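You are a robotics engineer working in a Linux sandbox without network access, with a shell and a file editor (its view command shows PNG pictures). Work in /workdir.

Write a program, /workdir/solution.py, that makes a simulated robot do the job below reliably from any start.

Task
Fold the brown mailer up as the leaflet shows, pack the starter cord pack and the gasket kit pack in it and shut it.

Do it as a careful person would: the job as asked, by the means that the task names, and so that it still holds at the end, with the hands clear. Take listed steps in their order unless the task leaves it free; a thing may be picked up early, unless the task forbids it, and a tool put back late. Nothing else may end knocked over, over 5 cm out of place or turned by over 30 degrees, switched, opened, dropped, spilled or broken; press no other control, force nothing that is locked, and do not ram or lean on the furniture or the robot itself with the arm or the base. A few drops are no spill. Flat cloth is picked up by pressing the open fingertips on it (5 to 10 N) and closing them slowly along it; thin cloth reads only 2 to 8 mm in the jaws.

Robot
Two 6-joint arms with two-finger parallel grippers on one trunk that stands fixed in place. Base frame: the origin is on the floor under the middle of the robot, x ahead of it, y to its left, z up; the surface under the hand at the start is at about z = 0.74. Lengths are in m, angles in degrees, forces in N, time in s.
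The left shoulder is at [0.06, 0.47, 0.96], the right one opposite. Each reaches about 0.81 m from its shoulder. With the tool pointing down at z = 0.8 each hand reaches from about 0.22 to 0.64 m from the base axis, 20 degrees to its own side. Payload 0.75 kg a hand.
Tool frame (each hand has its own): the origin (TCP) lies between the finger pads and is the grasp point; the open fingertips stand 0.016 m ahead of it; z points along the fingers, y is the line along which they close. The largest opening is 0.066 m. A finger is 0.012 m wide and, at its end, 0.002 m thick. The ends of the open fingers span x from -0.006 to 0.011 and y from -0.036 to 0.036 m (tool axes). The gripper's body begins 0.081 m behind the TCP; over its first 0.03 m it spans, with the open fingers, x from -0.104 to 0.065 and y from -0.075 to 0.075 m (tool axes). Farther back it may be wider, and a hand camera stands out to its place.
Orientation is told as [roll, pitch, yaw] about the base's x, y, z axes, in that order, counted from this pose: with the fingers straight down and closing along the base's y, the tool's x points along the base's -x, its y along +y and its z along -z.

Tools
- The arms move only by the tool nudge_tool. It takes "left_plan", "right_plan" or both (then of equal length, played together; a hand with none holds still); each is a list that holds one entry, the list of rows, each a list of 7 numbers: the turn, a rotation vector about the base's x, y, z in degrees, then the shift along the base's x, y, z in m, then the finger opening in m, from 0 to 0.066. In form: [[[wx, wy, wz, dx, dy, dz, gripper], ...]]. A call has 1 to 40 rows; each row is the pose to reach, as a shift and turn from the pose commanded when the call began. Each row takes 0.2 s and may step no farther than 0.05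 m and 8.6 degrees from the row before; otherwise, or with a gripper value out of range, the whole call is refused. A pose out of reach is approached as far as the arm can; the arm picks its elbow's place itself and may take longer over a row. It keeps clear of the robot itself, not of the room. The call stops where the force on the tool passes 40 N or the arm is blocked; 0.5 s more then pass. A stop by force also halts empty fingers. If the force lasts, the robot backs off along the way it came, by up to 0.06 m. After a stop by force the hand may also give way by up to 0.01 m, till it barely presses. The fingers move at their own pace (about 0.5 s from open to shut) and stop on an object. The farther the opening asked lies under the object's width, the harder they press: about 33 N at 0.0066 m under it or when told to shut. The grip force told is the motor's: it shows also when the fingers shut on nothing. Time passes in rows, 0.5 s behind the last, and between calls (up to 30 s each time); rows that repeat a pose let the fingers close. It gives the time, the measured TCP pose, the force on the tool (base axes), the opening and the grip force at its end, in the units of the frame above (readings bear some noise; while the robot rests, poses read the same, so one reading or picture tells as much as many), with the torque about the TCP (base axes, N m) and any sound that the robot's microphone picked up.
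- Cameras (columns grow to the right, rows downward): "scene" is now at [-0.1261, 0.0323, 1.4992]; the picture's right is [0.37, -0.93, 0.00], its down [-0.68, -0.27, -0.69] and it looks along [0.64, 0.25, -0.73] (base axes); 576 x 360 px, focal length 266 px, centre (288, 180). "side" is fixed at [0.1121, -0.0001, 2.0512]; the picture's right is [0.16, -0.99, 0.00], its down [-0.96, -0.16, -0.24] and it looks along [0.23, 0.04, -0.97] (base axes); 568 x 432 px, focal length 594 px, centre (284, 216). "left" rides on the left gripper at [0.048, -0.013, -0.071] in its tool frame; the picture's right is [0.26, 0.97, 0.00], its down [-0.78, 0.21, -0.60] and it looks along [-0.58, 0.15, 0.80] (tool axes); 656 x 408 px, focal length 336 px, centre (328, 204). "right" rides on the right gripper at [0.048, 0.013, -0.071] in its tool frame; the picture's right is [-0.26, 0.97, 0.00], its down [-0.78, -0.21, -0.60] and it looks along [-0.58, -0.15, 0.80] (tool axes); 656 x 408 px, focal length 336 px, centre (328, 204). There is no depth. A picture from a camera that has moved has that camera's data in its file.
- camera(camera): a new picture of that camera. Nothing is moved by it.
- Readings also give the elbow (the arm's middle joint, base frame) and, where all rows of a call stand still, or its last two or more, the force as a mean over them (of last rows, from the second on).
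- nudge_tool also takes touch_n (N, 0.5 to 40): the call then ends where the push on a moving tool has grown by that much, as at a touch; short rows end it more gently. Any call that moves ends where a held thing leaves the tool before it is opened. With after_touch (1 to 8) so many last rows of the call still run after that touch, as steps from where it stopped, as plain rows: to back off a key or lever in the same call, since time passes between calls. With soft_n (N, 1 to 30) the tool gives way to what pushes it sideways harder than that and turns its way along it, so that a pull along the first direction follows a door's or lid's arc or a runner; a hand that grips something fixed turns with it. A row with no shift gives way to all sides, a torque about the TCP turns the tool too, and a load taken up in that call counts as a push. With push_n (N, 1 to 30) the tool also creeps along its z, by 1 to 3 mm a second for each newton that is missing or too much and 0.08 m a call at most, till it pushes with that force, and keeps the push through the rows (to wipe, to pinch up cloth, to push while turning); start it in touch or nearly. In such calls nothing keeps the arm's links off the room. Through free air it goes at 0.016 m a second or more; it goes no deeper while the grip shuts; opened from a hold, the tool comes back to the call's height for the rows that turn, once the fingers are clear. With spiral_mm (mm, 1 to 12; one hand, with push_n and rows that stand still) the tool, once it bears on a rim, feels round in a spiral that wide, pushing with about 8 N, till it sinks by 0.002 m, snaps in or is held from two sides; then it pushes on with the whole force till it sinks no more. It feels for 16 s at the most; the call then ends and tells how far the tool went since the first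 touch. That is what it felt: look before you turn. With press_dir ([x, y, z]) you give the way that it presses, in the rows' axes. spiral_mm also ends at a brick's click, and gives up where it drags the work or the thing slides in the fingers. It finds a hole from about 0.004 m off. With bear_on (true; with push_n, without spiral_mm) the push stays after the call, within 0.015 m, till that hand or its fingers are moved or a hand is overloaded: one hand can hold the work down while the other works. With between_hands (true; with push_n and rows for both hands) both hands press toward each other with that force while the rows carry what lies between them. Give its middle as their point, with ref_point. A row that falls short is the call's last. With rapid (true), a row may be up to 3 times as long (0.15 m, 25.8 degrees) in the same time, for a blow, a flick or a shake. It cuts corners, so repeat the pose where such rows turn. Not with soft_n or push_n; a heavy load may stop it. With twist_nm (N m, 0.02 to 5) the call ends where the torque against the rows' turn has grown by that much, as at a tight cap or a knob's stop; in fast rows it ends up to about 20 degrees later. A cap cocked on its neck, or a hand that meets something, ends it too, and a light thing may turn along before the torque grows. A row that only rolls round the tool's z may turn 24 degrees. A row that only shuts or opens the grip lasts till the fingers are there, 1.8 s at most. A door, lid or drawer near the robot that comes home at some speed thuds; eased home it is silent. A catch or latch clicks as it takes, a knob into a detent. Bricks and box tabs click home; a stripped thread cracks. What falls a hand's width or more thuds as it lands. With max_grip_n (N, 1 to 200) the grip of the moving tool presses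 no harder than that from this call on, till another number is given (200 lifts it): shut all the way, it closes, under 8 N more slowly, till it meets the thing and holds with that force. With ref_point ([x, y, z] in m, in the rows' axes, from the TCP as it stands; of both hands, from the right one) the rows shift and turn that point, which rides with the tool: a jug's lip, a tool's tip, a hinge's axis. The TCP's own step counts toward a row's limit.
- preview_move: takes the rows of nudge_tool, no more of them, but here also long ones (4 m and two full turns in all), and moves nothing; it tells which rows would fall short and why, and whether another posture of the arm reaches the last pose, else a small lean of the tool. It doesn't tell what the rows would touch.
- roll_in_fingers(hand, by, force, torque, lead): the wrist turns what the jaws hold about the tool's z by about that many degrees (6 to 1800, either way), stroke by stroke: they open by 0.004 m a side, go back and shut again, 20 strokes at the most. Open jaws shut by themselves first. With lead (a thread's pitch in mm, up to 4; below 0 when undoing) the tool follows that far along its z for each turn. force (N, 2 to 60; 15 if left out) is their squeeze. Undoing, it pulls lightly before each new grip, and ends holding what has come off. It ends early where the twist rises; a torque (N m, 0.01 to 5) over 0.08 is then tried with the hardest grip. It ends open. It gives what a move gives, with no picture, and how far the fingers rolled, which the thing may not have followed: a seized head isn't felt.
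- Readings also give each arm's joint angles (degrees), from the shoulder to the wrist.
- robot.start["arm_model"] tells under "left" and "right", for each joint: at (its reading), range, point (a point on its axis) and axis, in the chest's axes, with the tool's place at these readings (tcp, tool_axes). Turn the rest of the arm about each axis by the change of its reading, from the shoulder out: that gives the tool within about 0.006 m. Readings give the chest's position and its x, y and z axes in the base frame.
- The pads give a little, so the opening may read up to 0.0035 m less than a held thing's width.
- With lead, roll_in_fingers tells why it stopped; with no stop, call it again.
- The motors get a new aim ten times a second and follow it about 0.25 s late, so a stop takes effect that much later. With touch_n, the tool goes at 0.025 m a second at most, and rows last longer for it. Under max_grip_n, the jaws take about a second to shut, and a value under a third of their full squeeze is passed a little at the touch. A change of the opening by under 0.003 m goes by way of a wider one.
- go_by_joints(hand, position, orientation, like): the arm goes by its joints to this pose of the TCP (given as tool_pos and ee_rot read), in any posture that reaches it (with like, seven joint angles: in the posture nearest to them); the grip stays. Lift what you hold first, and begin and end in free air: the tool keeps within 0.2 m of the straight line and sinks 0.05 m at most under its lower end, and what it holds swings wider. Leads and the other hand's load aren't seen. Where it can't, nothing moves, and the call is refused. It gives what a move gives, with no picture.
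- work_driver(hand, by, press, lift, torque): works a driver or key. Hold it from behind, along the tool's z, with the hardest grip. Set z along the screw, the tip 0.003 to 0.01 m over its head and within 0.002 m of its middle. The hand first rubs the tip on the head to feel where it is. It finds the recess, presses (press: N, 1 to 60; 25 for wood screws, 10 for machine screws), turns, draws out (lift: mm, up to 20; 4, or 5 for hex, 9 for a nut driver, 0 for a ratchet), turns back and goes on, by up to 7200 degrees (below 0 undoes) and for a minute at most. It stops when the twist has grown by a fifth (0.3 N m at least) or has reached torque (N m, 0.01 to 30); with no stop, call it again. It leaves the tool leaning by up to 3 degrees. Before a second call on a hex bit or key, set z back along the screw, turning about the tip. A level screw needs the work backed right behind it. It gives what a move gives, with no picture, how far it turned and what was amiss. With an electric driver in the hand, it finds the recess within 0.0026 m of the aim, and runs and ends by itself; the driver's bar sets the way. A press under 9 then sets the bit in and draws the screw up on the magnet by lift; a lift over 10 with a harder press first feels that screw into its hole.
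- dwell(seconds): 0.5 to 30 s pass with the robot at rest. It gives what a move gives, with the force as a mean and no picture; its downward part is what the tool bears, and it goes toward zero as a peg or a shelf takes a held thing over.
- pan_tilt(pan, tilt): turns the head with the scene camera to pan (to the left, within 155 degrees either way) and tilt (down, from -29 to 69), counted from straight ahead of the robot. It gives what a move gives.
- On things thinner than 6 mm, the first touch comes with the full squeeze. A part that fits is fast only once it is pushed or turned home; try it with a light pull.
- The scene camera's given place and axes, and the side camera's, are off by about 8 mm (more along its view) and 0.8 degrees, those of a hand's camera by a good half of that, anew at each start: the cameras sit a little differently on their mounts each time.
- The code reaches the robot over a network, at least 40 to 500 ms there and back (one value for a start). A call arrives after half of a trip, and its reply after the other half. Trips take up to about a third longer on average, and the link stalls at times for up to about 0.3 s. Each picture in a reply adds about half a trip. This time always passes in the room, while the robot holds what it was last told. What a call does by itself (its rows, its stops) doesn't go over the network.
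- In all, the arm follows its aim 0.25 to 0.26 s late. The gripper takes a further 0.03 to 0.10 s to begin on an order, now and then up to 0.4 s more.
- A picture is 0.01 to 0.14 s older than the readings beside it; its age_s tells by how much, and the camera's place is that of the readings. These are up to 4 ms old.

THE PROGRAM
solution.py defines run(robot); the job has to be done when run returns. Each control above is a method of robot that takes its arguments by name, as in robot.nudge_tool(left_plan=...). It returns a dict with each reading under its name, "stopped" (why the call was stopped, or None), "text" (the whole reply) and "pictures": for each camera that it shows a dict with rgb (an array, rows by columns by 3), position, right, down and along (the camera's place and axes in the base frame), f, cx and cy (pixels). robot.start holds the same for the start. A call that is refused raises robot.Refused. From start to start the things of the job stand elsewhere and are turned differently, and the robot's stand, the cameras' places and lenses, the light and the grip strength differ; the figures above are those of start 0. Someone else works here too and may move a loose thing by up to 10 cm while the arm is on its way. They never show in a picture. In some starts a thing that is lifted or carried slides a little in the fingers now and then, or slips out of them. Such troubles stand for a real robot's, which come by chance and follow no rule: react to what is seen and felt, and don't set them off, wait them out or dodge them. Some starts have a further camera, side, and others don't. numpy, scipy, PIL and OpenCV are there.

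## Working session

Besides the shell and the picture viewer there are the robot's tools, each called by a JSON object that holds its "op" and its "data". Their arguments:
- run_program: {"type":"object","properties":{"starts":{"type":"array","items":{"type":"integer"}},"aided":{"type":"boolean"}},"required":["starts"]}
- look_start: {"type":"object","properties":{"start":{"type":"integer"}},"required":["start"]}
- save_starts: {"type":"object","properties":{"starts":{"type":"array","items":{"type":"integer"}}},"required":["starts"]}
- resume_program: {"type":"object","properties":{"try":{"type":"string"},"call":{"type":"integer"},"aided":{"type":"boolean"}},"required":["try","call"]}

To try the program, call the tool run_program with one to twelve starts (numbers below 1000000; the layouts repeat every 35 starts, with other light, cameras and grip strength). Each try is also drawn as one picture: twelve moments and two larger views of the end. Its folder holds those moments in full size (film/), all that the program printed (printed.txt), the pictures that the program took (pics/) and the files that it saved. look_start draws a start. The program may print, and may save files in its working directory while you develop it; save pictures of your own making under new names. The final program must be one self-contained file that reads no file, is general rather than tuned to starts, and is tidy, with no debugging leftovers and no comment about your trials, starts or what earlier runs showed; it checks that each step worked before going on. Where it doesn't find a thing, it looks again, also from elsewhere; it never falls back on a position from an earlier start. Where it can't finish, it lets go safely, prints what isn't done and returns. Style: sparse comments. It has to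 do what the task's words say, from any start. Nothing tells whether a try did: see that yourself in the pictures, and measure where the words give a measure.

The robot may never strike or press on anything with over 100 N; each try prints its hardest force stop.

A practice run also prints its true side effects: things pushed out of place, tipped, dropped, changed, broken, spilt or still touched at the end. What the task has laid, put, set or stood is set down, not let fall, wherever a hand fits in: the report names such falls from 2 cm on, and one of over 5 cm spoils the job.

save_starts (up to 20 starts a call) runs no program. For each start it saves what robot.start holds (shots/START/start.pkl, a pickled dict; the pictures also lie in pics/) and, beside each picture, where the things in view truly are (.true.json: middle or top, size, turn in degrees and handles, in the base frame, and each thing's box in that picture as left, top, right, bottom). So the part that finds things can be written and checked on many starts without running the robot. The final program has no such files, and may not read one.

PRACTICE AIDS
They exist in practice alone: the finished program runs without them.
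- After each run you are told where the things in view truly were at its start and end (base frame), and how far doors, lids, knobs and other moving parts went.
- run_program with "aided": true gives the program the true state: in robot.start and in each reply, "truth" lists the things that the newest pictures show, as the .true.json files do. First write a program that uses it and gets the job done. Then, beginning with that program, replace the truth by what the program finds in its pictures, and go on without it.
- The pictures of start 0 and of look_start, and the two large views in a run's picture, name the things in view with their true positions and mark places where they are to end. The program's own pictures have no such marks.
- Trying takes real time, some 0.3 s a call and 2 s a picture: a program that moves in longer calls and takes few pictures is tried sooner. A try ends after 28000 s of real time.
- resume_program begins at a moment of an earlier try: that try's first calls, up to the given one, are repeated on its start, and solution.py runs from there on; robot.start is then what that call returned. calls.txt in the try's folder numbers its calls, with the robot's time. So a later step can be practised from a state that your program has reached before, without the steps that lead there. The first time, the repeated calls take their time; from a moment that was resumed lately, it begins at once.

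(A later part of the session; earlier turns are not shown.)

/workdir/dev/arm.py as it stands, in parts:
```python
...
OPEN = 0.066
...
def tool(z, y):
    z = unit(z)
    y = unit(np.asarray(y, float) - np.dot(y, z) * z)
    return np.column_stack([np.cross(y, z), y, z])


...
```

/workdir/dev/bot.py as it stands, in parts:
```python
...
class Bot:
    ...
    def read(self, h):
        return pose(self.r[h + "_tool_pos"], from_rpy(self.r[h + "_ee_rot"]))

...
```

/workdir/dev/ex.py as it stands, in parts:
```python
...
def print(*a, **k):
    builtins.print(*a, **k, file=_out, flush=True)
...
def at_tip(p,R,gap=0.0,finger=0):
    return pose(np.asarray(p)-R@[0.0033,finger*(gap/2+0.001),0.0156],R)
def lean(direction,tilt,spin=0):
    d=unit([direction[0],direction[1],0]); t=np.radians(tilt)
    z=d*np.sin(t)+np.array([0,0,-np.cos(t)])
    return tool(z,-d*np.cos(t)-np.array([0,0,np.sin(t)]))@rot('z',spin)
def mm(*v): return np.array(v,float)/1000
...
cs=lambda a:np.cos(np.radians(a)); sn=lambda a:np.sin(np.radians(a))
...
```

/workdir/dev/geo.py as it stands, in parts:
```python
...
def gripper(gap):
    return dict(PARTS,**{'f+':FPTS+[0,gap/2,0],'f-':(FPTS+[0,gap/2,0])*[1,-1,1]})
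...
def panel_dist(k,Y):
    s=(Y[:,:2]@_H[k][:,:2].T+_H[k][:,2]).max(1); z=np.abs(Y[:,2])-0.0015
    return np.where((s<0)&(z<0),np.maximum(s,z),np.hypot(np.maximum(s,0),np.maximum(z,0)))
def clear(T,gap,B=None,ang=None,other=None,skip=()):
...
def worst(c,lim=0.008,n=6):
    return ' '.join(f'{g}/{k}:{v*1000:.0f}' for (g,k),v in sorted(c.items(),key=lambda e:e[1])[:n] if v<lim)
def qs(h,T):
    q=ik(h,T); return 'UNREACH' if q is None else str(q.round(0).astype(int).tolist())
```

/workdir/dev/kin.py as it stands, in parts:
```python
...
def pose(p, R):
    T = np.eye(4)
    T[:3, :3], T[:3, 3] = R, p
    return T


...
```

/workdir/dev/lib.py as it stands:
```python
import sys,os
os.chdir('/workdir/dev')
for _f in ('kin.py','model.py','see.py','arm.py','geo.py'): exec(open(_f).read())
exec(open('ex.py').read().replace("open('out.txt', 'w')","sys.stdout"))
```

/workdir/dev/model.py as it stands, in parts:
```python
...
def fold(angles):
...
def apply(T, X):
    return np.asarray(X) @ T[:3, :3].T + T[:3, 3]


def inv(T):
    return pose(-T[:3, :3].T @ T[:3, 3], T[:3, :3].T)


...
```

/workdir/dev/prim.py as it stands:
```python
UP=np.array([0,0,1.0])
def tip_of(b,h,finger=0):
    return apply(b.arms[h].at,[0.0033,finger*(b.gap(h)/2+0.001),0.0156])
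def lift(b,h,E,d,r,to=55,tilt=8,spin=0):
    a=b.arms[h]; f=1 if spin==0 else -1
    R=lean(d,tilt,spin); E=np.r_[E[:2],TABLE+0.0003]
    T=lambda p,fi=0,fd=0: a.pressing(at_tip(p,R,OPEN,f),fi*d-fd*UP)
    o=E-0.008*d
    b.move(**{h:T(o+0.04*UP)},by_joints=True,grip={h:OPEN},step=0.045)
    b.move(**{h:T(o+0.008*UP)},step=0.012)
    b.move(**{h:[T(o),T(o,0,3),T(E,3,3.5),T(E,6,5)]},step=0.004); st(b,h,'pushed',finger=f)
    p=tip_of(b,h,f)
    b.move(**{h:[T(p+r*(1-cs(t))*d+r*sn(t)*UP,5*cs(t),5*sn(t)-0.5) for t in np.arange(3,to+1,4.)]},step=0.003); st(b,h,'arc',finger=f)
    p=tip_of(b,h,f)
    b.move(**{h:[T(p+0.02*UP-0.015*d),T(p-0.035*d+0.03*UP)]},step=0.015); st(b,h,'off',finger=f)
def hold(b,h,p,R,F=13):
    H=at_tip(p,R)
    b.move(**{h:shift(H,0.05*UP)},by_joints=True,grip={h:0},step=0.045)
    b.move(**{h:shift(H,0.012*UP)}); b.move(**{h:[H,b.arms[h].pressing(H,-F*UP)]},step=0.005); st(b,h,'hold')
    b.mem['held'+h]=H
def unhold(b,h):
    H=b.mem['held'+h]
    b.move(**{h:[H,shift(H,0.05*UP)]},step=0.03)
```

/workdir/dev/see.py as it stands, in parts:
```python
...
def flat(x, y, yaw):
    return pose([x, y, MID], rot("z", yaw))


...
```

{"op": "resume_program", "data": {"try": "022_start4", "call": 15, "aided": true}}

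```text
start 4: the program ran to its end; ended at 74 s after 23 calls; force stops 0; side effects: none; picture: runs/028_start4/film.png
truly, at the start (base frame, m): brown mailer middle [0.304, -0.021, 0.741], turned -88.0 degrees; starter cord pack middle [0.364, 0.355, 0.749], turned -8.0 degrees; brown mailer inside top [0.308, -0.021, 0.743], turned -88.0 degrees; gasket kit pack middle [0.498, -0.245, 0.749], turned 27.0 degrees; brown mailer left back ear middle [0.386, 0.097, 0.741], turned to 0.0 degrees (shut 90.0, open 0.0); brown mailer left inner wall middle [0.296, 0.173, 0.741], turned to 0.0 degrees (shut 90.0, open 0.0); brown mailer left wall top middle [0.297, 0.139, 0.741], turned to 0.0 degrees (shut 90.0, open 0.0); brown mailer left outer wall middle [0.299, 0.104, 0.741], turned to -0.0 degrees (shut 90.0, open 0.0); brown mailer left lid wing middle [0.474, 0.091, 0.741], turned to 0.0 degrees (shut 90.0, open 0.0); brown mailer right outer wall middle [0.309, -0.146, 0.741], turned to -0.0 degrees (shut 90.0, open 0.0); brown mailer right front ear middle [0.222, -0.14, 0.741], turned to -0.0 degrees (shut 90.0, open 0.0); brown mailer left front ear middle [0.213, 0.09, 0.741], turned to -0.0 degrees (shut 90.0, open 0.0); brown mailer front wall middle [0.217, -0.025, 0.741], turned to 0.0 degrees (shut 90.0, open 0.0); brown mailer back wall middle [0.392, -0.017, 0.741], turned to -0.0 degrees (shut 90.0, open 0.0); brown mailer right wall top middle [0.311, -0.181, 0.741], turned to 0.0 degrees (shut 90.0, open 0.0); brown mailer right back ear middle [0.396, -0.132, 0.741], turned to 0.0 degrees (shut 90.0, open 0.0)
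truly, at the end (base frame, m): brown mailer middle [0.34, 0.034, 0.741], turned -117.0 degrees; starter cord pack middle [0.364, 0.355, 0.749], turned -8.0 degrees; brown mailer inside top [0.343, 0.032, 0.743], turned -117.0 degrees; gasket kit pack middle [0.498, -0.245, 0.749], turned 27.0 degrees; brown mailer left back ear middle [0.446, 0.109, 0.771], turned to 3.7 degrees (shut 90.0, open 0.0); brown mailer left wall top middle [0.413, 0.176, 0.742], turned to 1.0 degrees (shut 90.0, open 0.0); brown mailer left inner wall middle [0.428, 0.206, 0.743], turned to 1.0 degrees (shut 90.0, open 0.0); brown mailer left lid wing middle [0.455, 0.093, 0.858], turned to 1.4 degrees (shut 90.0, open 0.0); brown mailer left outer wall middle [0.397, 0.145, 0.742], turned to 0.2 degrees (shut 90.0, open 0.0); brown mailer left front ear middle [0.315, 0.175, 0.742], turned to 1.2 degrees (shut 90.0, open 0.0); brown mailer back wall middle [0.395, 0.005, 0.773], turned to 80.2 degrees (shut 90.0, open 0.0); brown mailer lid middle [0.407, -0.001, 0.858], turned to 0.9 degrees (shut 90.0, open 0.0); brown mailer tuck flap middle [0.419, -0.007, 0.94], turned to 0.0 degrees (shut 90.0, open 0.0); brown mailer front wall middle [0.262, 0.073, 0.742], turned to 0.1 degrees (shut 90.0, open 0.0); brown mailer right lid wing middle [0.359, -0.095, 0.858], turned to 0.0 degrees (shut 90.0, open 0.0); brown mailer right inner wall middle [0.252, -0.139, 0.742], turned to 0.1 degrees (shut 90.0, open 0.0)
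truly, parts that move: brown mailer left back ear turns from 90 (shut) to 0 (open) degrees: 0 at the start, -31 to 52.9 on the way, 3.7 at the end; brown mailer left inner wall turns from 90 (shut) to 0 (open) degrees: 0 at the start, 0 to 2.5 on the way, 1 at the end; brown mailer left wall top turns from 90 (shut) to 0 (open) degrees: 0 at the start, -0.1 to 4.7 on the way, 1 at the end; brown mailer left outer wall turns from 90 (shut) to 0 (open) degrees: -0 at the start, -0 to 0.7 on the way, 0.2 at the end; brown mailer left lid wing turns from 90 (shut) to 0 (open) degrees: 0 at the start, 0 to 1.4 on the way, 1.4 at the end; brown mailer right outer wall turns from 90 (shut) to 0 (open) degrees: -0 at the start, -0 to -0 on the way, 0 at the end; brown mailer right front ear turns from 90 (shut) to 0 (open) degrees: -0 at the start, -0 to -0 on the way, -0 at the end; brown mailer left front ear turns from 90 (shut) to 0 (open) degrees: -0 at the start, -0 to 1.2 on the way, 1.2 at the end
```

```bash
cd /workdir/runs; cat $(ls -d * | tail -1)/out.txt
```

```text
resumed 22 15 25.1 25.5
#16 arc l tip [ 81.7 120.5  42.1] err [1. 4. 1.] F [-8. 13.  5.] g66 box ([317, -3, 741], 21, '') bearL=52 
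#17 off l tip [ 80.5 154.4  71.1] err [-1. -1. -1.] F [ 9. -9. -4.] g66 box ([317, -3, 741], 21, '') bearL=22 
#19 under l tip [ 88.7 132.6   5. ] err [ 1.  1. -0.] F [-9.  5.  4.] g66 box ([316, -3, 741], 21, '') bearL=22 
#20 raised l tip [ 92.9 111.1  16.8] err [-1.  1. -1.] F [-10.   6.   4.] g66 box ([316, -3, 741], 21, '') bearL=40 
#21 gripped l tip [ 93.2 106.   21.1] err [ 0. -1.  2.] F [ 1. -2.  4.] g2 box ([317, -4, 742], 21, '') back=1 bearL=45 
0.002 29.1
#27 wall30 l tip [ 88.  105.   34.2] err [-1. -1.  1.] F [ 8. -5. -5.] g2 box ([322, -4, 742], 20, 1) back=26 bearL=37 front=1 
   want [ 0.322 -0.005 18.123] [ 30.  31. 117.  86.  40. 128.]
#28 wall60 l tip [98.9 96.5 38.6] err [-1. -1.  0.] F [ 1. -3.  5.] g2 box ([332, -3, 742], 13, '') back=56 bearL=21 front=1 
   want [ 0.334 -0.004 11.092] [ 31.  31. 122. 110.  38.  72.]
#29 wall90 l tip [112.9  86.6  38.8] err [-0. -1.  0.] F [-10.   2.   7.] g2 box ([344, -2, 742], 5, '') back=88 front=1 
   want [ 0.346 -0.002  4.062] [ 26.  36. 116. 104.  47.  32.]
#30 wall120 l tip [125.1  73.2  38.8] err [ 0. -2.  1.] F [-3.  2. -5.] g2 box ([354, 0, 741], -3, '') back=119 bearL=-21 
   want [ 0.358 -0.001 -2.969] [ 27.  38. 107.  86.  45.  10.]
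#31 wall150 l tip [131.5  63.2  37.5] err [-1. -3.  5.] F [ 8. -5. -1.] g3 box ([360, 0, 743], -11, 1) back=141 bearL=-31 front=1 
   want [  0.37   0.   -10.  ] [ 31.  35. 110.  97.  34. -29.]
#32 wall172 l tip [130.   63.   34.8] err [ 7. -3. 11.] F [ 7. -3. 10.] g6 box ([357, 1, 742], -13, 1) back=147 bearL=-31 bearR=-22 front=1 
   want [  0.37   0.   -10.  ] [ 37.  33. 119. 145.  29. -89.]
#34 back l tip [157.8  57.2  41.5] err [1. 0. 3.] F [-10.   2.   6.] g2 box ([344, 29, 762], -31, 8) back=96 bearL=19 fearL=1 innerL=2 innerR=-1 lid=1 topL=5 wingL=1 
#35 open l tip [154.9  58.7  35.6] err [-1.  0. -3.] F [12. -4. -8.] g30 box ([342, 32, 741], -29, '') back=84 bearL=6 bearR=-10 fearL=1 innerL=1 lid=1 topL=1 wingL=1 
#36 off l tip [178.2 100.9  71.1] err [-2. -1. -2.] F [11. -4. -6.] g30 box ([340, 34, 741], -27, '') back=80 bearL=4 fearL=1 innerL=1 lid=1 topL=1 wingL=1 
```

```bash
cd /workdir/dev
cat > t19.py <<'E'
from lib import *
def handle(B,wall,th,ear,swing,up,depth=12,along=95):
    e=1 if wall=='back' else -1; k=wall[0]+'earL'
    F=B@fold({wall:th,k:ear})[k]
    return F@pose(mm(e*along,141.5-depth,0),tool([-e*sn(swing),-cs(swing),0],[0,0,up]))
ear=lambda th: np.interp(th,[0,30,60,90,120,150],[46,38,22,0,-16,-24])
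def show(wall,f0,f1,sw,up,A={}):
  print(wall,f0,f1,sw,up); f0=np.array(f0);f1=np.array(f1)
  for th in (0,30,60,90,120,150):
    t=np.clip((th-20)/130,0,1); B=flat(*(f0+(f1-f0)*t))
    T=handle(B,wall,th,ear(th),sw,up); k=wall[0]+'earL'
    print(' ',th,qs('left',T),worst(clear(T,0.003,B,{**A,wall:th,k:ear(th)},skip=(k,)),0.02))
show('back',[.32,0,22],[.38,0,-12],35,1)
show('back',[.32,0,22],[.38,0,-12],42,1)
for sw,up in ((35,-1),(35,1),(20,1),(10,1)):
    show('front',[.38,0,-12],[.36,0,0],sw,up,{'back':82})
E
python3 t19.py
```

```text
back [0.32, 0, 22] [0.38, 0, -12] 35 1
  0 [26, 42, 105, 70, 59, 160] body/table:6 f-/table:15 f+/table:18
  30 [33, 31, 119, 85, 36, 128] cam/wingL:19
  60 [32, 32, 122, 107, 36, 71] cam/wingL:15
  90 [28, 38, 114, 99, 45, 35] d405/table:0 cam/wingL:12
  120 [28, 40, 107, 90, 43, 6] d405/table:13 cam/wingL:13
  150 [29, 41, 109, 106, 40, -39] body/innerL:5 body/table:8 cam/wingL:15 f+/outerL:19
back [0.32, 0, 22] [0.38, 0, -12] 42 1
  0 [25, 46, 99, 66, 67, 163] body/table:0 cam/wingL:14 f-/table:15 cam/table:16 f+/table:19
  30 [31, 33, 113, 72, 43, 139] cam/wingL:8
  60 [32, 32, 118, 89, 34, 89] cam/wingL:4
  90 [30, 36, 113, 90, 38, 45] cam/wingL:1 d405/table:16 f+/wingL:20 f-/wingL:20
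  120 [31, 37, 109, 90, 35, 9] cam/wingL:3
  150 [32, 39, 112, 119, 34, -48] cam/wingL:5 body/innerL:8 body/table:11 f+/outerL:19
front [0.38, 0, -12] [0.36, 0, 0] 35 -1
  0 [51, 32, 139, 173, 44, -119] body/table:6 f+/table:15 f-/table:18
  30 [40, 27, 128, 111, 29, -47] 
  60 [33, 32, 122, 91, 43, -2] 
  90 [32, 34, 124, 99, 48, 26] d405/table:0
  120 [32, 34, 121, 92, 47, 69] d405/table:13
  150 [30, 40, 110, 76, 57, 111] body/innerL:5 body/table:8 f-/outerL:19
front [0.38, 0, -12] [0.36, 0, 0] 35 1
  0 [51, 32, 139, 173, 44, 61] d405/plate:0 body/table:6 f-/table:17 d405/table:19
  30 [40, 27, 128, 111, 29, 133] 
  60 [33, 32, 122, 91, 43, 178] 
  90 [32, 34, 124, 99, 48, -154] 
  120 [32, 34, 121, 92, 47, -111] 
  150 [30, 40, 110, 76, 57, -69] d405/wingL:-1 body/innerL:5 body/table:8 f+/outerL:18
front [0.38, 0, -12] [0.36, 0, 0] 20 1
  0 [42, 29, 134, 136, 34, 86] d405/plate:12 f-/table:16 body/table:17
  30 [33, 32, 120, 85, 43, 151] 
  60 [27, 40, 116, 87, 60, 176] cam/innerL:10 cam/table:13 body/table:19
  90 [28, 43, 123, 107, 65, -166] cam/innerL:-1 cam/table:1
  120 [31, 39, 127, 115, 58, -134] cam/table:6 body/innerL:9 body/table:12 cam/innerL:14
  150 [31, 39, 121, 101, 54, -91] body/table:-1 body/innerL:0 f+/outerL:18
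front [0.38, 0, -12] [0.36, 0, 0] 10 1
  0 [38, 30, 128, 107, 34, 110] f-/table:16 f+/table:20
  30 [30, 37, 113, 75, 54, 158] 
  60 [25, 46, 110, 84, 71, 176] cam/innerL:-1 cam/table:-1 body/table:7
  90 [26, 49, 121, 109, 77, -171] cam/table:-13 cam/innerL:-1 f+/innerL:17 f+/topL:20
  120 [32, 44, 130, 126, 69, -144] cam/table:-7 body/innerL:-0 body/table:-0 cam/innerL:11 f+/innerL:17 f+/topL:19
  150 [32, 40, 127, 119, 57, -106] body/table:-8 body/innerL:-1 cam/table:15 f+/outerL:18 f+/topL:19 f+/innerL:19
```

```bash
cd /workdir/dev; python3 - <<'E'
s=open('t19.py').read()
s=s[:s.index("show('back',[.32")]+'''
show('front',[.39,0,12],[.36,0,0],38,-1,{'back':82})
show('front',[.39,0,20],[.37,0,10],38,-1,{'back':82})
show('front',[.39,0,0],[.36,0,0],38,-1,{'back':82})
show('back',[.32,0,15],[.39,0,-12],38,1)
show('back',[.32,0,0],[.39,0,0],38,1)
show('back',[.32,0.04,10],[.39,0.03,0],38,1)
'''
open('t19.py','w').write(s.replace("[46,38,22,0,-16,-24]","[50,38,22,0,-18,-27]"))
E
python3 t19.py
```

```text
front [0.39, 0, 12] [0.36, 0, 0] 38 -1
  0 [77, 34, 128, -116, 42, -147] cam/plate:0 wrist/plate:0 body/plate:3 body/table:11 f+/table:16 f-/table:19
  30 [60, 25, 133, -168, 22, -91] body/plate:13 cam/plate:17
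  60 [45, 27, 132, 131, 31, -18] 
  90 [40, 31, 131, 121, 41, 20] d405/table:7
  120 [36, 31, 125, 98, 41, 71] 
  150 [31, 39, 109, 71, 56, 118] body/innerL:13 body/table:16
front [0.39, 0, 20] [0.37, 0, 10] 38 -1
  0 [82, 36, 120, -98, 45, -156] body/plate:0 cam/plate:0 wrist/plate:0 body/table:11 d405/plate:13 f+/table:16
  30 [67, 26, 130, -139, 23, -107] body/plate:0 cam/plate:4
  60 [53, 27, 134, 155, 29, -28] body/plate:9
  90 [47, 29, 135, 143, 39, 12] d405/table:7
  120 [42, 29, 130, 119, 36, 63] 
  150 [34, 36, 116, 84, 49, 114] body/innerL:13 body/table:16
front [0.39, 0, 0] [0.36, 0, 0] 38 -1
  0 [66, 31, 135, -147, 41, -135] wrist/plate:10 body/table:11 cam/plate:12 f+/table:16 f-/table:19
  30 [50, 25, 133, 152, 23, -69] 
  60 [39, 29, 128, 109, 35, -8] 
  90 [35, 32, 127, 108, 42, 25] d405/table:7
  120 [35, 32, 123, 93, 42, 74] 
  150 [31, 39, 109, 71, 56, 118] body/innerL:13 body/table:16
back [0.32, 0, 15] [0.39, 0, -12] 38 1
  0 [26, 48, 90, 58, 69, 171] body/table:11 f-/table:16 f+/table:19
  30 [30, 35, 109, 69, 44, 137] cam/wingL:14
  60 [31, 34, 114, 89, 38, 85] cam/wingL:10
  90 [27, 39, 109, 88, 44, 43] d405/table:7 cam/wingL:7
  120 [28, 40, 103, 82, 42, 13] cam/wingL:9
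  150 [30, 40, 107, 103, 35, -36] cam/wingL:12 body/innerL:13 body/table:16
back [0.32, 0, 0] [0.39, 0, 0] 38 1
  0 [28, 60, 63, 48, 86, 177] body/table:11 f-/table:16 f+/table:19
  30 [29, 43, 92, 55, 57, 142] cam/wingL:14
  60 [29, 37, 107, 77, 43, 91] cam/wingL:10
  90 [27, 39, 108, 87, 44, 44] d405/table:7 cam/wingL:7
  120 [29, 37, 110, 92, 37, 7] cam/wingL:9
  150 [35, 36, 118, 133, 31, -55] cam/wingL:12 body/innerL:13 body/table:16
back [0.32, 0.04, 10] [0.39, 0.03, 0] 38 1
  0 [22, 49, 87, 52, 75, 169] body/table:11 f-/table:16 f+/table:19
  30 [25, 35, 109, 63, 49, 134] cam/wingL:14
  60 [26, 32, 119, 88, 40, 80] cam/wingL:10
  90 [24, 35, 117, 94, 44, 36] d405/table:7 cam/wingL:7
  120 [26, 35, 116, 95, 38, 1] cam/wingL:9
  150 [31, 34, 122, 130, 34, -56] cam/wingL:12 body/innerL:13 body/table:16
```

```bash
cd /workdir/dev; cat > t20.py <<'E'
from lib import *
for f in ([.38,0,-10],[.37,0,0]):
  B=flat(*f); P=lambda x,y,z: apply(B,mm(x,y,z-1.5)); D=lambda x,y: B[:3,:3]@[x,y,0]
  for hp,hd,ht,sp in (((20,-45),(0,1),45,180),((20,-45),(0.3,1),45,180),((25,-60),(0.3,1),40,180),((20,-45),(0.3,1),45,0)):
    H=at_tip(P(*hp,3),lean(D(*hd),ht,sp)); print(f,hp,hd,ht,sp,qs('right',H),(B[:3,:3].T@H[:3,0]).round(1))
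    for th,t in ((0,8),(55,8),(30,25),(90,25),(120,25),(150,25)):
        r=63 if t==8 else 53
        T=at_tip(P(-56.5-r*cs(th),25,r*sn(th)+1),lean(D(1,0),t,0),OPEN,1)
        A={'back':85,'front':th}
        print('  ',th,qs('left',T),(B[:3,:3].T@T[:3,0]).round(1),worst(clear(T,OPEN,B,A,other=(H,0),skip=('front',)),0.02,4),'|',worst(clear(H,0,B,A,skip=('base',)),0.02,4))
E
python3 t20.py | head -28
```

```text
[0.38, 0, -10] (20, -45) (0, 1) 45 180 [41, 42, 105, 98, 27, -39] [-1. -0. -0.]
   0 [63, 40, 89, -9, 46, 149] [ 0. -1. -0.] f+/table:1 f-/base:7 f-/table:10 | d405/wingR:-1 f-/table:1 f+/table:3 body/topR:6
   55 [61, 37, 83, -8, 55, 145] [ 0. -1. -0.]  | d405/wingR:-1 f-/table:1 f+/table:3 body/topR:6
   30 [68, 34, 97, -34, 40, 173] [ 0. -1.  0.]  | d405/wingR:-1 f-/table:1 f+/table:3 body/topR:6
   90 [64, 35, 89, -29, 45, 162] [ 0. -1.  0.]  | d405/wingR:-1 f-/table:1 f+/table:3 body/topR:6
   120 [61, 39, 84, -28, 45, 159] [ 0. -1.  0.]  | d405/wingR:-1 cam/fearR:-1 f-/table:1 f+/table:3
   150 [59, 43, 80, -28, 44, 157] [ 0. -1.  0.] f-/back:8 f-/lid:8 body/lid:14 cam/other:15 | d405/wingR:-1 f-/front:0 f-/table:1 f-/fearR:2
[0.38, 0, -10] (20, -45) (0.3, 1) 45 180 [47, 39, 110, 138, 17, -61] [-1.   0.3 -0. ]
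   0 [63, 40, 89, -9, 46, 149] [ 0. -1. -0.] f+/table:1 f-/base:7 f-/table:10 | d405/wingR:-1 f-/table:1 f+/table:3 body/outerR:6
   55 [61, 37, 83, -8, 55, 145] [ 0. -1. -0.]  | d405/wingR:-1 f-/table:1 f+/table:3 body/outerR:6
   30 [68, 34, 97, -34, 40, 173] [ 0. -1.  0.]  | d405/wingR:-1 f-/table:1 f+/table:3 body/outerR:6
   90 [64, 35, 89, -29, 45, 162] [ 0. -1.  0.]  | cam/front:-1 cam/fearR:-1 d405/wingR:-1 f-/table:1
   120 [61, 39, 84, -28, 45, 159] [ 0. -1.  0.]  | cam/fearR:-1 d405/wingR:-1 body/fearR:-1 f-/fearR:1
   150 [59, 43, 80, -28, 44, 157] [ 0. -1.  0.] f-/back:8 f-/lid:8 cam/other:9 body/lid:14 | f-/fearR:-1 f-/front:-1 d405/wingR:-1 f+/front:-1
[0.38, 0, -10] (25, -60) (0.3, 1) 40 180 [46, 38, 110, 117, 13, -42] [-1.   0.3 -0. ]
   0 [63, 40, 89, -9, 46, 149] [ 0. -1. -0.] f+/table:1 f-/base:7 f-/table:10 | d405/wingR:0 f-/table:1 f+/table:3 body/lid:9
   55 [61, 37, 83, -8, 55, 145] [ 0. -1. -0.]  | d405/wingR:0 f-/table:1 f+/table:3 body/lid:9
   30 [68, 34, 97, -34, 40, 173] [ 0. -1.  0.]  | d405/wingR:0 f-/table:1 f+/table:3 body/lid:9
   90 [64, 35, 89, -29, 45, 162] [ 0. -1.  0.]  | cam/fearR:-1 d405/wingR:0 f-/table:1 f+/table:3
   120 [61, 39, 84, -28, 45, 159] [ 0. -1.  0.]  | cam/fearR:-1 d405/wingR:0 f-/table:1 f+/table:3
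   150 [59, 43, 80, -28, 44, 157] [ 0. -1.  0.] f-/back:8 f-/lid:8 body/lid:14 cam/other:15 | f-/fearR:-1 f-/front:-1 d405/wingR:0 f-/table:1
[0.38, 0, -10] (20, -45) (0.3, 1) 45 0 [48, 39, 110, 141, 17, 117] [ 1.  -0.3  0. ]
   0 [63, 40, 89, -9, 46, 149] [ 0. -1. -0.] f+/table:1 f-/base:7 f-/table:10 | cam/wingR:-1 cam/bearR:0 f+/table:1 f-/table:3
   55 [61, 37, 83, -8, 55, 145] [ 0. -1. -0.]  | cam/wingR:-1 cam/bearR:0 f+/table:1 f-/table:3
   30 [68, 34, 97, -34, 40, 173] [ 0. -1.  0.]  | cam/wingR:-1 cam/bearR:0 f+/table:1 f-/table:3
   90 [64, 35, 89, -29, 45, 162] [ 0. -1.  0.]  | cam/wingR:-1 cam/bearR:0 d405/fearR:1 f+/table:1
   120 [61, 39, 84, -28, 45, 159] [ 0. -1.  0.]  | body/fearR:-1 cam/wingR:-1 f+/fearR:-0 cam/bearR:0
   150 [59, 43, 80, -28, 44, 157] [ 0. -1.  0.] cam/other:6 f-/back:8 f-/lid:8 body/lid:14 | f+/fearR:-1 f+/front:-1 f-/front:-1 cam/wingR:-1Traceback (most recent call last):
  File "/workdir/dev/t20.py", line 5, in <module>
    H=at_tip(P(*hp,3),lean(D(*hd),ht,sp)); print(f,hp,hd,ht,sp,qs('right',H),(B[:3,:3].T@H[:3,0]).round(1))
                                           ~~~~~^^^^^^^^^^^^^^^^^^^^^^^^^^^^^^^^^^^^^^^^^^^^^^^^^^^^^^^^^^^
  File "<string>", line 5, in print
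BrokenPipeError: [Errno 32] Broken pipe
Exception ignored on flushing sys.stdout:
BrokenPipeError: [Errno 32] Broken pipe
```

```bash
cd /workdir/dev; cat > t20.py <<'E'
from lib import *
for f in ([.33,0.02,35],):
  B=flat(*f); P=lambda x,y,z: apply(B,mm(x,y,z-1.5)); D=lambda x,y: B[:3,:3]@[x,y,0]
  for hp,hd,ht,sp,rs in (((42,20),(0,-1),35,0,0),((42,20),(0,-1),35,0,180)):
    H=at_tip(P(*hp,3),lean(D(*hd),ht,sp)); print(f,hp,hd,ht,sp,qs('left',H),(B[:3,:3].T@H[:3,0]).round(1))
    for th,t in ((0,8),(55,8),(30,22),(90,22),(120,22),(150,22)):
        r=63 if t==8 else 53
        T=at_tip(P(-56.5-r*cs(th),-55,r*sn(th)+1),lean(D(1,0),t,rs),OPEN,1 if rs==0 else -1)
        A={'front':th}
        print('  ',th,qs('right',T),(B[:3,:3].T@T[:3,0]).round(1),worst(clear(T,OPEN,B,A,other=(H,0),skip=('front',)),0.03,4),'|',worst(clear(H,0,B,A,skip=('base',)),0.02,5))
  print('ear lift'); H=at_tip(P(42,-35,3),lean(D(0.3,1),25,180)); print(qs('right',H),worst(clear(H,0,B,{'front':85},skip=('base',)),0.02,5))
  for sp in (0,180):
    T=at_tip(P(82,143,1),lean(D(0,-1),8,sp),OPEN,1 if sp==0 else -1); print(qs('left',T),worst(clear(T,OPEN,B,{'front':85},other=(H,0)),0.04))
E
python3 t20.py; python3 - <<'E'
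s=open('/workdir/dev/t19.py').read()
s=s[:s.index("show('front',[.39")]+'''
show('back',[.33,0.02,35],[.37,0,0],38,1,{'front':82})
'''
open('/workdir/dev/t19.py','w').write(s)
E
python3 t19.py
```

```text
[0.33, 0.02, 35] (42, 20) (0, -1) 35 0 [54, 35, 113, 165, 3, -76] [-1. -0.  0.]
   0 [62, 35, 100, -6, 38, -59] [ 0. -1.  0.] f+/table:1 f-/base:7 f-/table:10 f+/fearR:28 | f+/table:2 f-/table:3 f+/back:8 f-/back:9
   55 [60, 32, 93, -5, 48, -62] [ 0. -1.  0.] f+/fearR:24 | f+/table:2 f-/table:3 f+/back:8 f-/back:9
   30 [64, 28, 108, -24, 26, -41] [-0. -1.  0.] f+/fearR:23 f+/table:27 body/plate:27 | f+/table:2 f-/table:3 f+/back:8 f-/back:9
   90 [61, 30, 97, -17, 34, -51] [-0. -1.  0.] f+/fearR:23 | f+/table:2 f-/table:3 f+/back:8 f-/back:9
   120 [60, 35, 90, -16, 36, -54] [-0. -1.  0.] f+/fearR:27 | f+/table:2 f-/table:3 cam/front:4 cam/fearL:5 f+/back:8
   150 [59, 40, 85, -15, 36, -55] [-0. -1.  0.] d405/other:14 f+/base:24 f+/table:27 f+/fearR:28 | f+/table:2 f-/table:3 f+/back:8 f-/back:9
[0.33, 0.02, 35] (42, 20) (0, -1) 35 0 [54, 35, 113, 165, 3, -76] [-1. -0.  0.]
   0 [61, 35, 101, -6, 37, 120] [-0.  1. -0.] f-/table:1 f+/base:7 f+/table:10 f-/fearR:28 | f+/table:2 f-/table:3 f+/back:8 f-/back:9
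   55 [59, 32, 93, -4, 48, 117] [-0.  1. -0.] f-/fearR:23 | f+/table:2 f-/table:3 f+/back:8 f-/back:9
   30 [63, 28, 109, -24, 26, 138] [-0.  1. -0.] f-/fearR:22 f-/table:27 | f+/table:2 f-/table:3 f+/back:8 f-/back:9
   90 [60, 30, 98, -17, 33, 128] [-0.  1. -0.] f-/fearR:22 | f+/table:2 f-/table:3 f+/back:8 f-/back:9
   120 [59, 34, 91, -15, 35, 125] [-0.  1. -0.] cam/other:27 f-/fearR:27 | f+/table:2 f-/table:3 cam/front:4 cam/fearL:5 f+/back:8
   150 [58, 39, 86, -15, 35, 124] [-0.  1. -0.] cam/other:5 f-/base:24 f-/table:27 f-/fearR:28 | f+/table:2 f-/table:3 f+/back:8 f-/back:9
ear lift
[48, 53, 67, 28, 50, 13] f-/table:2 f+/table:3 f+/back:9 f-/back:10
[48, 29, 112, 2, 31, 81] f+/bearL:1 f+/table:1 f-/back:7 f-/table:10 f-/bearL:15 f+/outerL:18
[49, 29, 112, 2, 31, -98] f-/bearL:1 f-/table:1 f+/back:7 f+/table:10 f+/bearL:15 f-/outerL:18
back [0.33, 0.02, 35] [0.37, 0, 0] 38 1
  0 [24, 37, 118, 79, 53, 158] body/table:11 f-/table:16 f+/table:19
  30 [34, 26, 130, 103, 32, 120] cam/wingL:14
  60 [37, 27, 132, 130, 31, 61] cam/wingL:10
  90 [32, 32, 127, 123, 38, 22] d405/table:7 cam/wingL:7
  120 [33, 32, 121, 113, 33, -6] cam/wingL:9
  150 [37, 34, 122, 139, 32, -59] cam/wingL:12 body/innerL:13 body/table:16
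```

```bash
cd /workdir/dev; cat > t20.py <<'E'
from lib import *
f=[.33,0.02,35]
B=flat(*f); P=lambda x,y,z: apply(B,mm(x,y,z-1.5)); D=lambda x,y: B[:3,:3]@[x,y,0]
for hp,hd,ht in (((42,25),(-0.6,-1),32),((42,35),(-0.3,-1),18),((42,25),(-1,-1),30),((42,20),(0,-1),52)):
    H=at_tip(P(*hp,3),lean(D(*hd),ht,0)); print(hp,hd,ht,qs('left',H))
    for th,t in ((100,22),(120,22),(150,22)):
        r=53
        T=at_tip(P(-56.5-r*cs(th),-58,r*sn(th)+1),lean(D(1,0),t,0),OPEN,1)
        A={'front':th}
        print('  ',th,worst(clear(T,OPEN,B,A,other=(H,0),skip=('front',)),0.02,4),'|',worst(clear(H,0,B,A,skip=('base','back')),0.02,5))
E
python3 t20.py
```

```text
(42, 25) (-0.6, -1) 32 [46, 37, 106, 61, 23, -5]
   100  | f+/table:2 f-/table:3
   120  | f+/table:2 f-/table:3
   150 d405/other:17 | f+/table:2 f-/table:3
(42, 35) (-0.3, -1) 18 [51, 36, 102, 14, 26, 58]
   100  | f+/table:2 f-/table:3
   120  | f+/table:2 f-/table:3
   150 d405/other:6 f-/other:18 body/other:19 | f+/table:2 f-/table:3
(42, 25) (-1, -1) 30 [44, 39, 100, 49, 33, -6]
   100  | f+/table:2 f-/table:3
   120  | f+/table:2 f-/table:3
   150 d405/other:17 f-/other:18 | f+/table:2 f-/table:3
(42, 20) (0, -1) 52 [54, 38, 122, 178, 32, -89]
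   100  | body/table:-5 body/bearL:-1 body/outerL:-1 f+/table:1 f-/table:3
   120  | body/table:-5 body/bearL:-1 body/outerL:-1 f+/table:1 f-/table:3
   150 d405/other:16 | body/table:-5 body/bearL:-1 body/outerL:-1 f+/table:1 f-/table:3
```

```bash
cd /workdir/dev; cat > t21.py <<'E'
from lib import *
B=flat(.37,0,0); D=lambda x,y: B[:3,:3]@[x,y,0]
def sweep(wall,sched,W=82,h=14,r=44):
    e=1 if wall=='back' else -1; k=wall[0]+'earL'
    for ph,az,t,sp in sched:
        A={'front':W,'back':W,k:ph}
        if wall=='back': A['fearL']=75
        F=B@fold(A)[k]
        p=apply(F,mm(e*(56.5+h),90+r,-5))
        T=at_tip(p,lean(D(sn(az),-cs(az)),t,sp))
        G=apply(T,np.vstack([gripper(0)['f+'],gripper(0)['f-']]))
        for q in np.arange(ph+45,ph-20,-1.):
            Y=apply(inv(B@fold({**A,k:q})[k]),G); d=panel_dist(k,Y)
            if d.min()<0: break
        y=Y[d.argmin()]*1000
        print(' ',ph,az,t,qs('left',T),'->',q,'h%.0f r%.0f'%(abs(y[0])-56.5,y[1]-90),(T[:3,0]).round(1),worst(clear(T,0,B,{**A,k:q},skip=(k,)),0.015,5))
print('front'); sweep('front',[(p,0,45,0) for p in (0,30,60,90,120,140)])
print('front'); sweep('front',[(p,a,45,90) for p,a in ((0,10),(30,10),(60,0),(90,0),(120,-10),(140,-10))])
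print('back'); sweep('back',[(p,a,45,180) for p,a in ((0,-20),(30,-10),(60,10),(90,25),(120,35),(140,40))])
print('back'); sweep('back',[(p,a,50,90) for p,a in ((0,-20),(30,-10),(60,10),(90,25),(120,35),(140,40))])
E
python3 t21.py
```

```text
front
  0 0 45 [36, 31, 129, 104, 36, -61] -> 10.0 h34 r51 [-1.  0.  0.] f+/outerL:10 f-/outerL:12 f+/table:13 f-/table:15
  30 0 45 [34, 32, 124, 98, 36, -55] -> 33.0 h24 r50 [-1.  0.  0.] f+/outerL:13 f-/outerL:15
  60 0 45 [35, 33, 119, 93, 36, -49] -> 60.0 h15 r47 [-1.  0.  0.] 
  90 0 45 [37, 35, 115, 91, 35, -44] -> 87.0 h15 r49 [-1.  0.  0.] 
  120 0 45 [40, 36, 112, 91, 33, -41] -> 120.0 h16 r41 [-1.  0.  0.] d405/wingL:-1
  140 0 45 [42, 36, 112, 93, 32, -41] -> 141.0 h16 r42 [-1.  0.  0.] d405/wingL:-1 f-/front:15
front
  0 10 45 [40, 29, 133, 124, 33, -158] -> 7.0 h30 r51 [-0.1  0.7 -0.7] f+/outerL:9 f-/outerL:10 f+/table:11 f-/table:11
  30 10 45 [38, 29, 129, 116, 32, -152] -> 32.0 h26 r51 [-0.1  0.7 -0.7] f+/outerL:11 f-/outerL:11 f+/table:14 f-/table:14
  60 0 45 [35, 33, 120, 93, 35, -139] -> 61.0 h17 r45 [-0.   0.7 -0.7] f+/outerL:14 f-/outerL:14
  90 0 45 [37, 34, 115, 91, 34, -134] -> 89.0 h17 r47 [-0.   0.7 -0.7] body/wingL:7
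  120 -10 45 [38, 38, 107, 78, 40, -127] -> 120.0 h18 r43 [ 0.1  0.7 -0.7] body/wingL:-1 f+/base:15 f-/base:15 body/bearL:15
  140 -10 45 [40, 38, 107, 79, 38, -127] -> 140.0 h18 r45 [ 0.1  0.7 -0.7] body/wingL:4 body/bearL:7 body/lid:12 f+/base:13 f-/base:13
back
  0 -20 45 [24, 46, 91, 58, 57, 145] -> 6.0 h30 r51 [ 0.9 -0.3 -0. ] body/wingL:1 f-/outerL:10 f+/outerL:12 f-/table:13 f+/table:15
  30 -10 45 [27, 40, 103, 69, 46, 142] -> 32.0 h24 r51 [ 1.  -0.2 -0. ] body/wingL:6 f-/outerL:13 f+/outerL:15
  60 10 45 [34, 34, 116, 99, 31, 133] -> 61.0 h15 r47 [ 1.   0.2 -0. ] 
  90 25 45 [43, 33, 120, 134, 22, 118] -> 90.0 h15 r48 [ 0.9  0.4 -0. ] f+/fearL:4 f-/fearL:5
  120 35 45 [49, 34, 117, 165, 16, 100] -> 118.0 h15 r49 [ 0.8  0.6 -0. ] f-/fearL:-1 f+/fearL:11
  140 40 45 [51, 36, 113, -176, 14, 87] -> 138.0 h16 r40 [ 0.8  0.6 -0. ] f-/fearL:-1 body/fearL:3 d405/front:12 d405/fearL:12
back
  0 -20 50 [23, 48, 89, 62, 60, -129] -> 4.0 h27 r51 [ 0.2  0.6 -0.8] d405/wingL:8 f-/outerL:9 f+/outerL:11 f+/table:11 f-/table:11
  30 -10 50 [25, 42, 103, 74, 50, -133] -> 31.0 h25 r51 [ 0.1  0.6 -0.8] f+/outerL:11 f-/outerL:11 f+/table:14 f-/table:14 d405/wingL:15
  60 10 50 [32, 36, 117, 106, 36, -145] -> 60.0 h17 r44 [-0.1  0.6 -0.8] f+/outerL:14 f-/outerL:14
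  90 25 50 [42, 34, 121, 141, 29, -160] -> 90.0 h18 r45 [-0.3  0.6 -0.8] f-/fearL:4 f+/outerL:15 f-/outerL:15
  120 35 50 [48, 35, 119, 168, 24, -173] -> 119.0 h18 r47 [-0.4  0.5 -0.8] f-/fearL:-1 body/front:9 f+/fearL:9 body/fearL:10 f+/base:14
  140 40 50 [51, 36, 115, -178, 22, 179] -> 139.0 h18 r43 [-0.4  0.5 -0.8] f-/fearL:-1 body/front:-1 body/fearL:-1 f+/fearL:5 cam/fearL:5
```

```bash
cd /workdir/dev; python3 - <<'E'
s=open('t21.py').read()
s=s[:s.index("print('front')")].replace("if wall=='back': A['fearL']=75","if wall=='front': A['bearL']=78")+'''
print('front'); sweep('front',[(p,a,45,180) for p,a in ((-12,15),(30,10),(60,5),(90,0),(120,-5),(145,-10))])
print('back'); sweep('back',[(p,a,45,180) for p,a in ((-12,-18),(0,-15),(30,-5),(60,8),(90,18),(120,25),(145,30))],h=12)
print('back90'); sweep('back',[(p,a,45,180) for p,a in ((-12,-18),(0,-15),(30,-5),(60,8),(90,18),(120,25),(145,30))],h=12,W=92)
for az,t,sp in ((0,35,0),(0,35,180),(-15,30,0)):
  H=at_tip(apply(B,mm(0,-118,1.5)),lean(D(sn(az),cs(az)),t,sp)); print(qs('right',H),H[:3,0].round(1),worst(clear(H,0,B,{'front':82,'back':82}),0.02),'|',worst(clear(H,0,B,{'front':82,'back':82,'fearR':70,'bearR':70}),0.02))
'''
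open('t21.py','w').write(s)
E
python3 t21.py
```

```text
front
  -12 15 45 [44, 28, 137, 138, 33, 104] -> -3.0 h32 r51 [ 1.   0.3 -0. ] d405/plate:0 f-/table:12 f+/table:13 f-/outerL:14 f+/outerL:15
  30 10 45 [38, 30, 130, 118, 32, 116] -> 31.0 h23 r51 [ 1.   0.2 -0. ] f-/outerL:13 f+/outerL:15
  60 5 45 [37, 32, 123, 103, 33, 126] -> 60.0 h15 r48 [ 1.   0.1 -0. ] 
  90 0 45 [37, 34, 116, 92, 34, 134] -> 87.0 h15 r49 [ 1.  0. -0.] 
  120 -5 45 [39, 36, 111, 85, 36, 140] -> 119.0 h16 r41 [ 1.  -0.1 -0. ] f+/bearL:9 f-/bearL:9
  145 -10 45 [41, 38, 108, 81, 38, 142] -> 146.0 h16 r42 [ 1.  -0.2 -0. ] f-/bearL:10 cam/bearL:13 f-/base:15
back
  -12 -18 45 [24, 47, 89, 58, 56, 146] -> -3.0 h31 r51 [ 1.  -0.3 -0. ] body/wingL:3 f-/table:10 f+/table:11 f-/outerL:12 f+/outerL:13
  0 -15 45 [25, 45, 94, 62, 52, 145] -> 7.0 h29 r51 [ 1.  -0.3 -0. ] body/wingL:2 f-/outerL:8 f+/outerL:10 f-/table:11 f+/table:13
  30 -5 45 [27, 39, 106, 75, 43, 141] -> 32.0 h22 r51 [ 1.  -0.1 -0. ] body/wingL:7 f-/outerL:11 f+/outerL:13 f-/table:14
  60 8 45 [33, 35, 115, 96, 32, 134] -> 61.0 h13 r47 [ 1.   0.1 -0. ] f-/outerL:14
  90 18 45 [40, 34, 118, 117, 25, 127] -> 89.0 h13 r48 [ 1.   0.3 -0. ] f-/outerL:15 f-/base:15
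  120 25 45 [45, 35, 116, 133, 19, 121] -> 117.0 h14 r40 [ 0.9  0.4 -0. ] body/fearL:11 cam/wingL:14 f-/base:14
  145 30 45 [47, 37, 112, 145, 15, 115] -> 144.0 h14 r40 [ 0.9  0.5 -0. ] body/fearL:2 cam/wingL:5 d405/front:9 d405/fearL:10 f-/base:13
back90
  -12 -18 45 [24, 46, 90, 58, 56, 146] -> -7.0 h33 r51 [ 1.  -0.3 -0. ] body/wingL:8 f-/table:12 f-/outerL:13 f+/outerL:14 f+/table:14
  0 -15 45 [25, 44, 95, 62, 52, 145] -> 3.0 h25 r51 [ 1.  -0.3 -0. ] body/wingL:7 f-/outerL:9 f+/outerL:11 f-/table:12 f+/table:14
  30 -5 45 [28, 39, 107, 75, 42, 140] -> 31.0 h14 r45 [ 1.  -0.1 -0. ] body/wingL:1 f-/outerL:8 f+/outerL:10 f-/table:11 f+/table:13
  60 8 45 [34, 36, 116, 98, 32, 132] -> 60.0 h14 r47 [ 1.   0.1 -0. ] body/wingL:6 f-/outerL:8 f+/outerL:9 f-/table:11 f+/table:12
  90 18 45 [40, 35, 118, 120, 25, 124] -> 89.0 h14 r48 [ 1.   0.3 -0. ] f-/outerL:7 f-/base:8 f+/outerL:9 f+/base:9 f-/table:10
  120 25 45 [45, 36, 116, 136, 20, 118] -> 118.0 h14 r39 [ 0.9  0.4 -0. ] body/fearL:2 f-/base:7 f+/base:9 f-/table:10 cam/wingL:12
  145 30 45 [48, 37, 112, 147, 16, 113] -> 145.0 h14 r40 [ 0.9  0.5 -0. ] body/fearL:-1 cam/wingL:1 body/lid:5 f-/base:8 body/wingL:8
[37, 35, 113, 72, 29, 153] [1. 0. 0.] f+/outerR:-1 f-/outerR:-0 f+/table:2 f-/table:3 f+/topR:18 | f+/outerR:-1 f-/outerR:-0 f+/table:2 f-/table:3 f-/fearR:9 f-/bearR:10
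[36, 35, 111, 70, 30, -26] [-1. -0. -0.] f-/outerR:-1 f+/outerR:-0 f-/table:2 f+/table:3 f-/topR:18 | f-/outerR:-1 f+/outerR:-0 f-/table:2 f+/table:3 f+/bearR:9 f+/fearR:10
[36, 37, 104, 49, 38, 162] [1.  0.3 0. ] f+/outerR:-1 f-/outerR:-0 f+/table:2 cam/wingR:2 f-/table:3 f+/topR:20 | f+/outerR:-1 f-/outerR:-0 f+/table:2 cam/wingR:2 f-/table:3 f-/bearR:7
```

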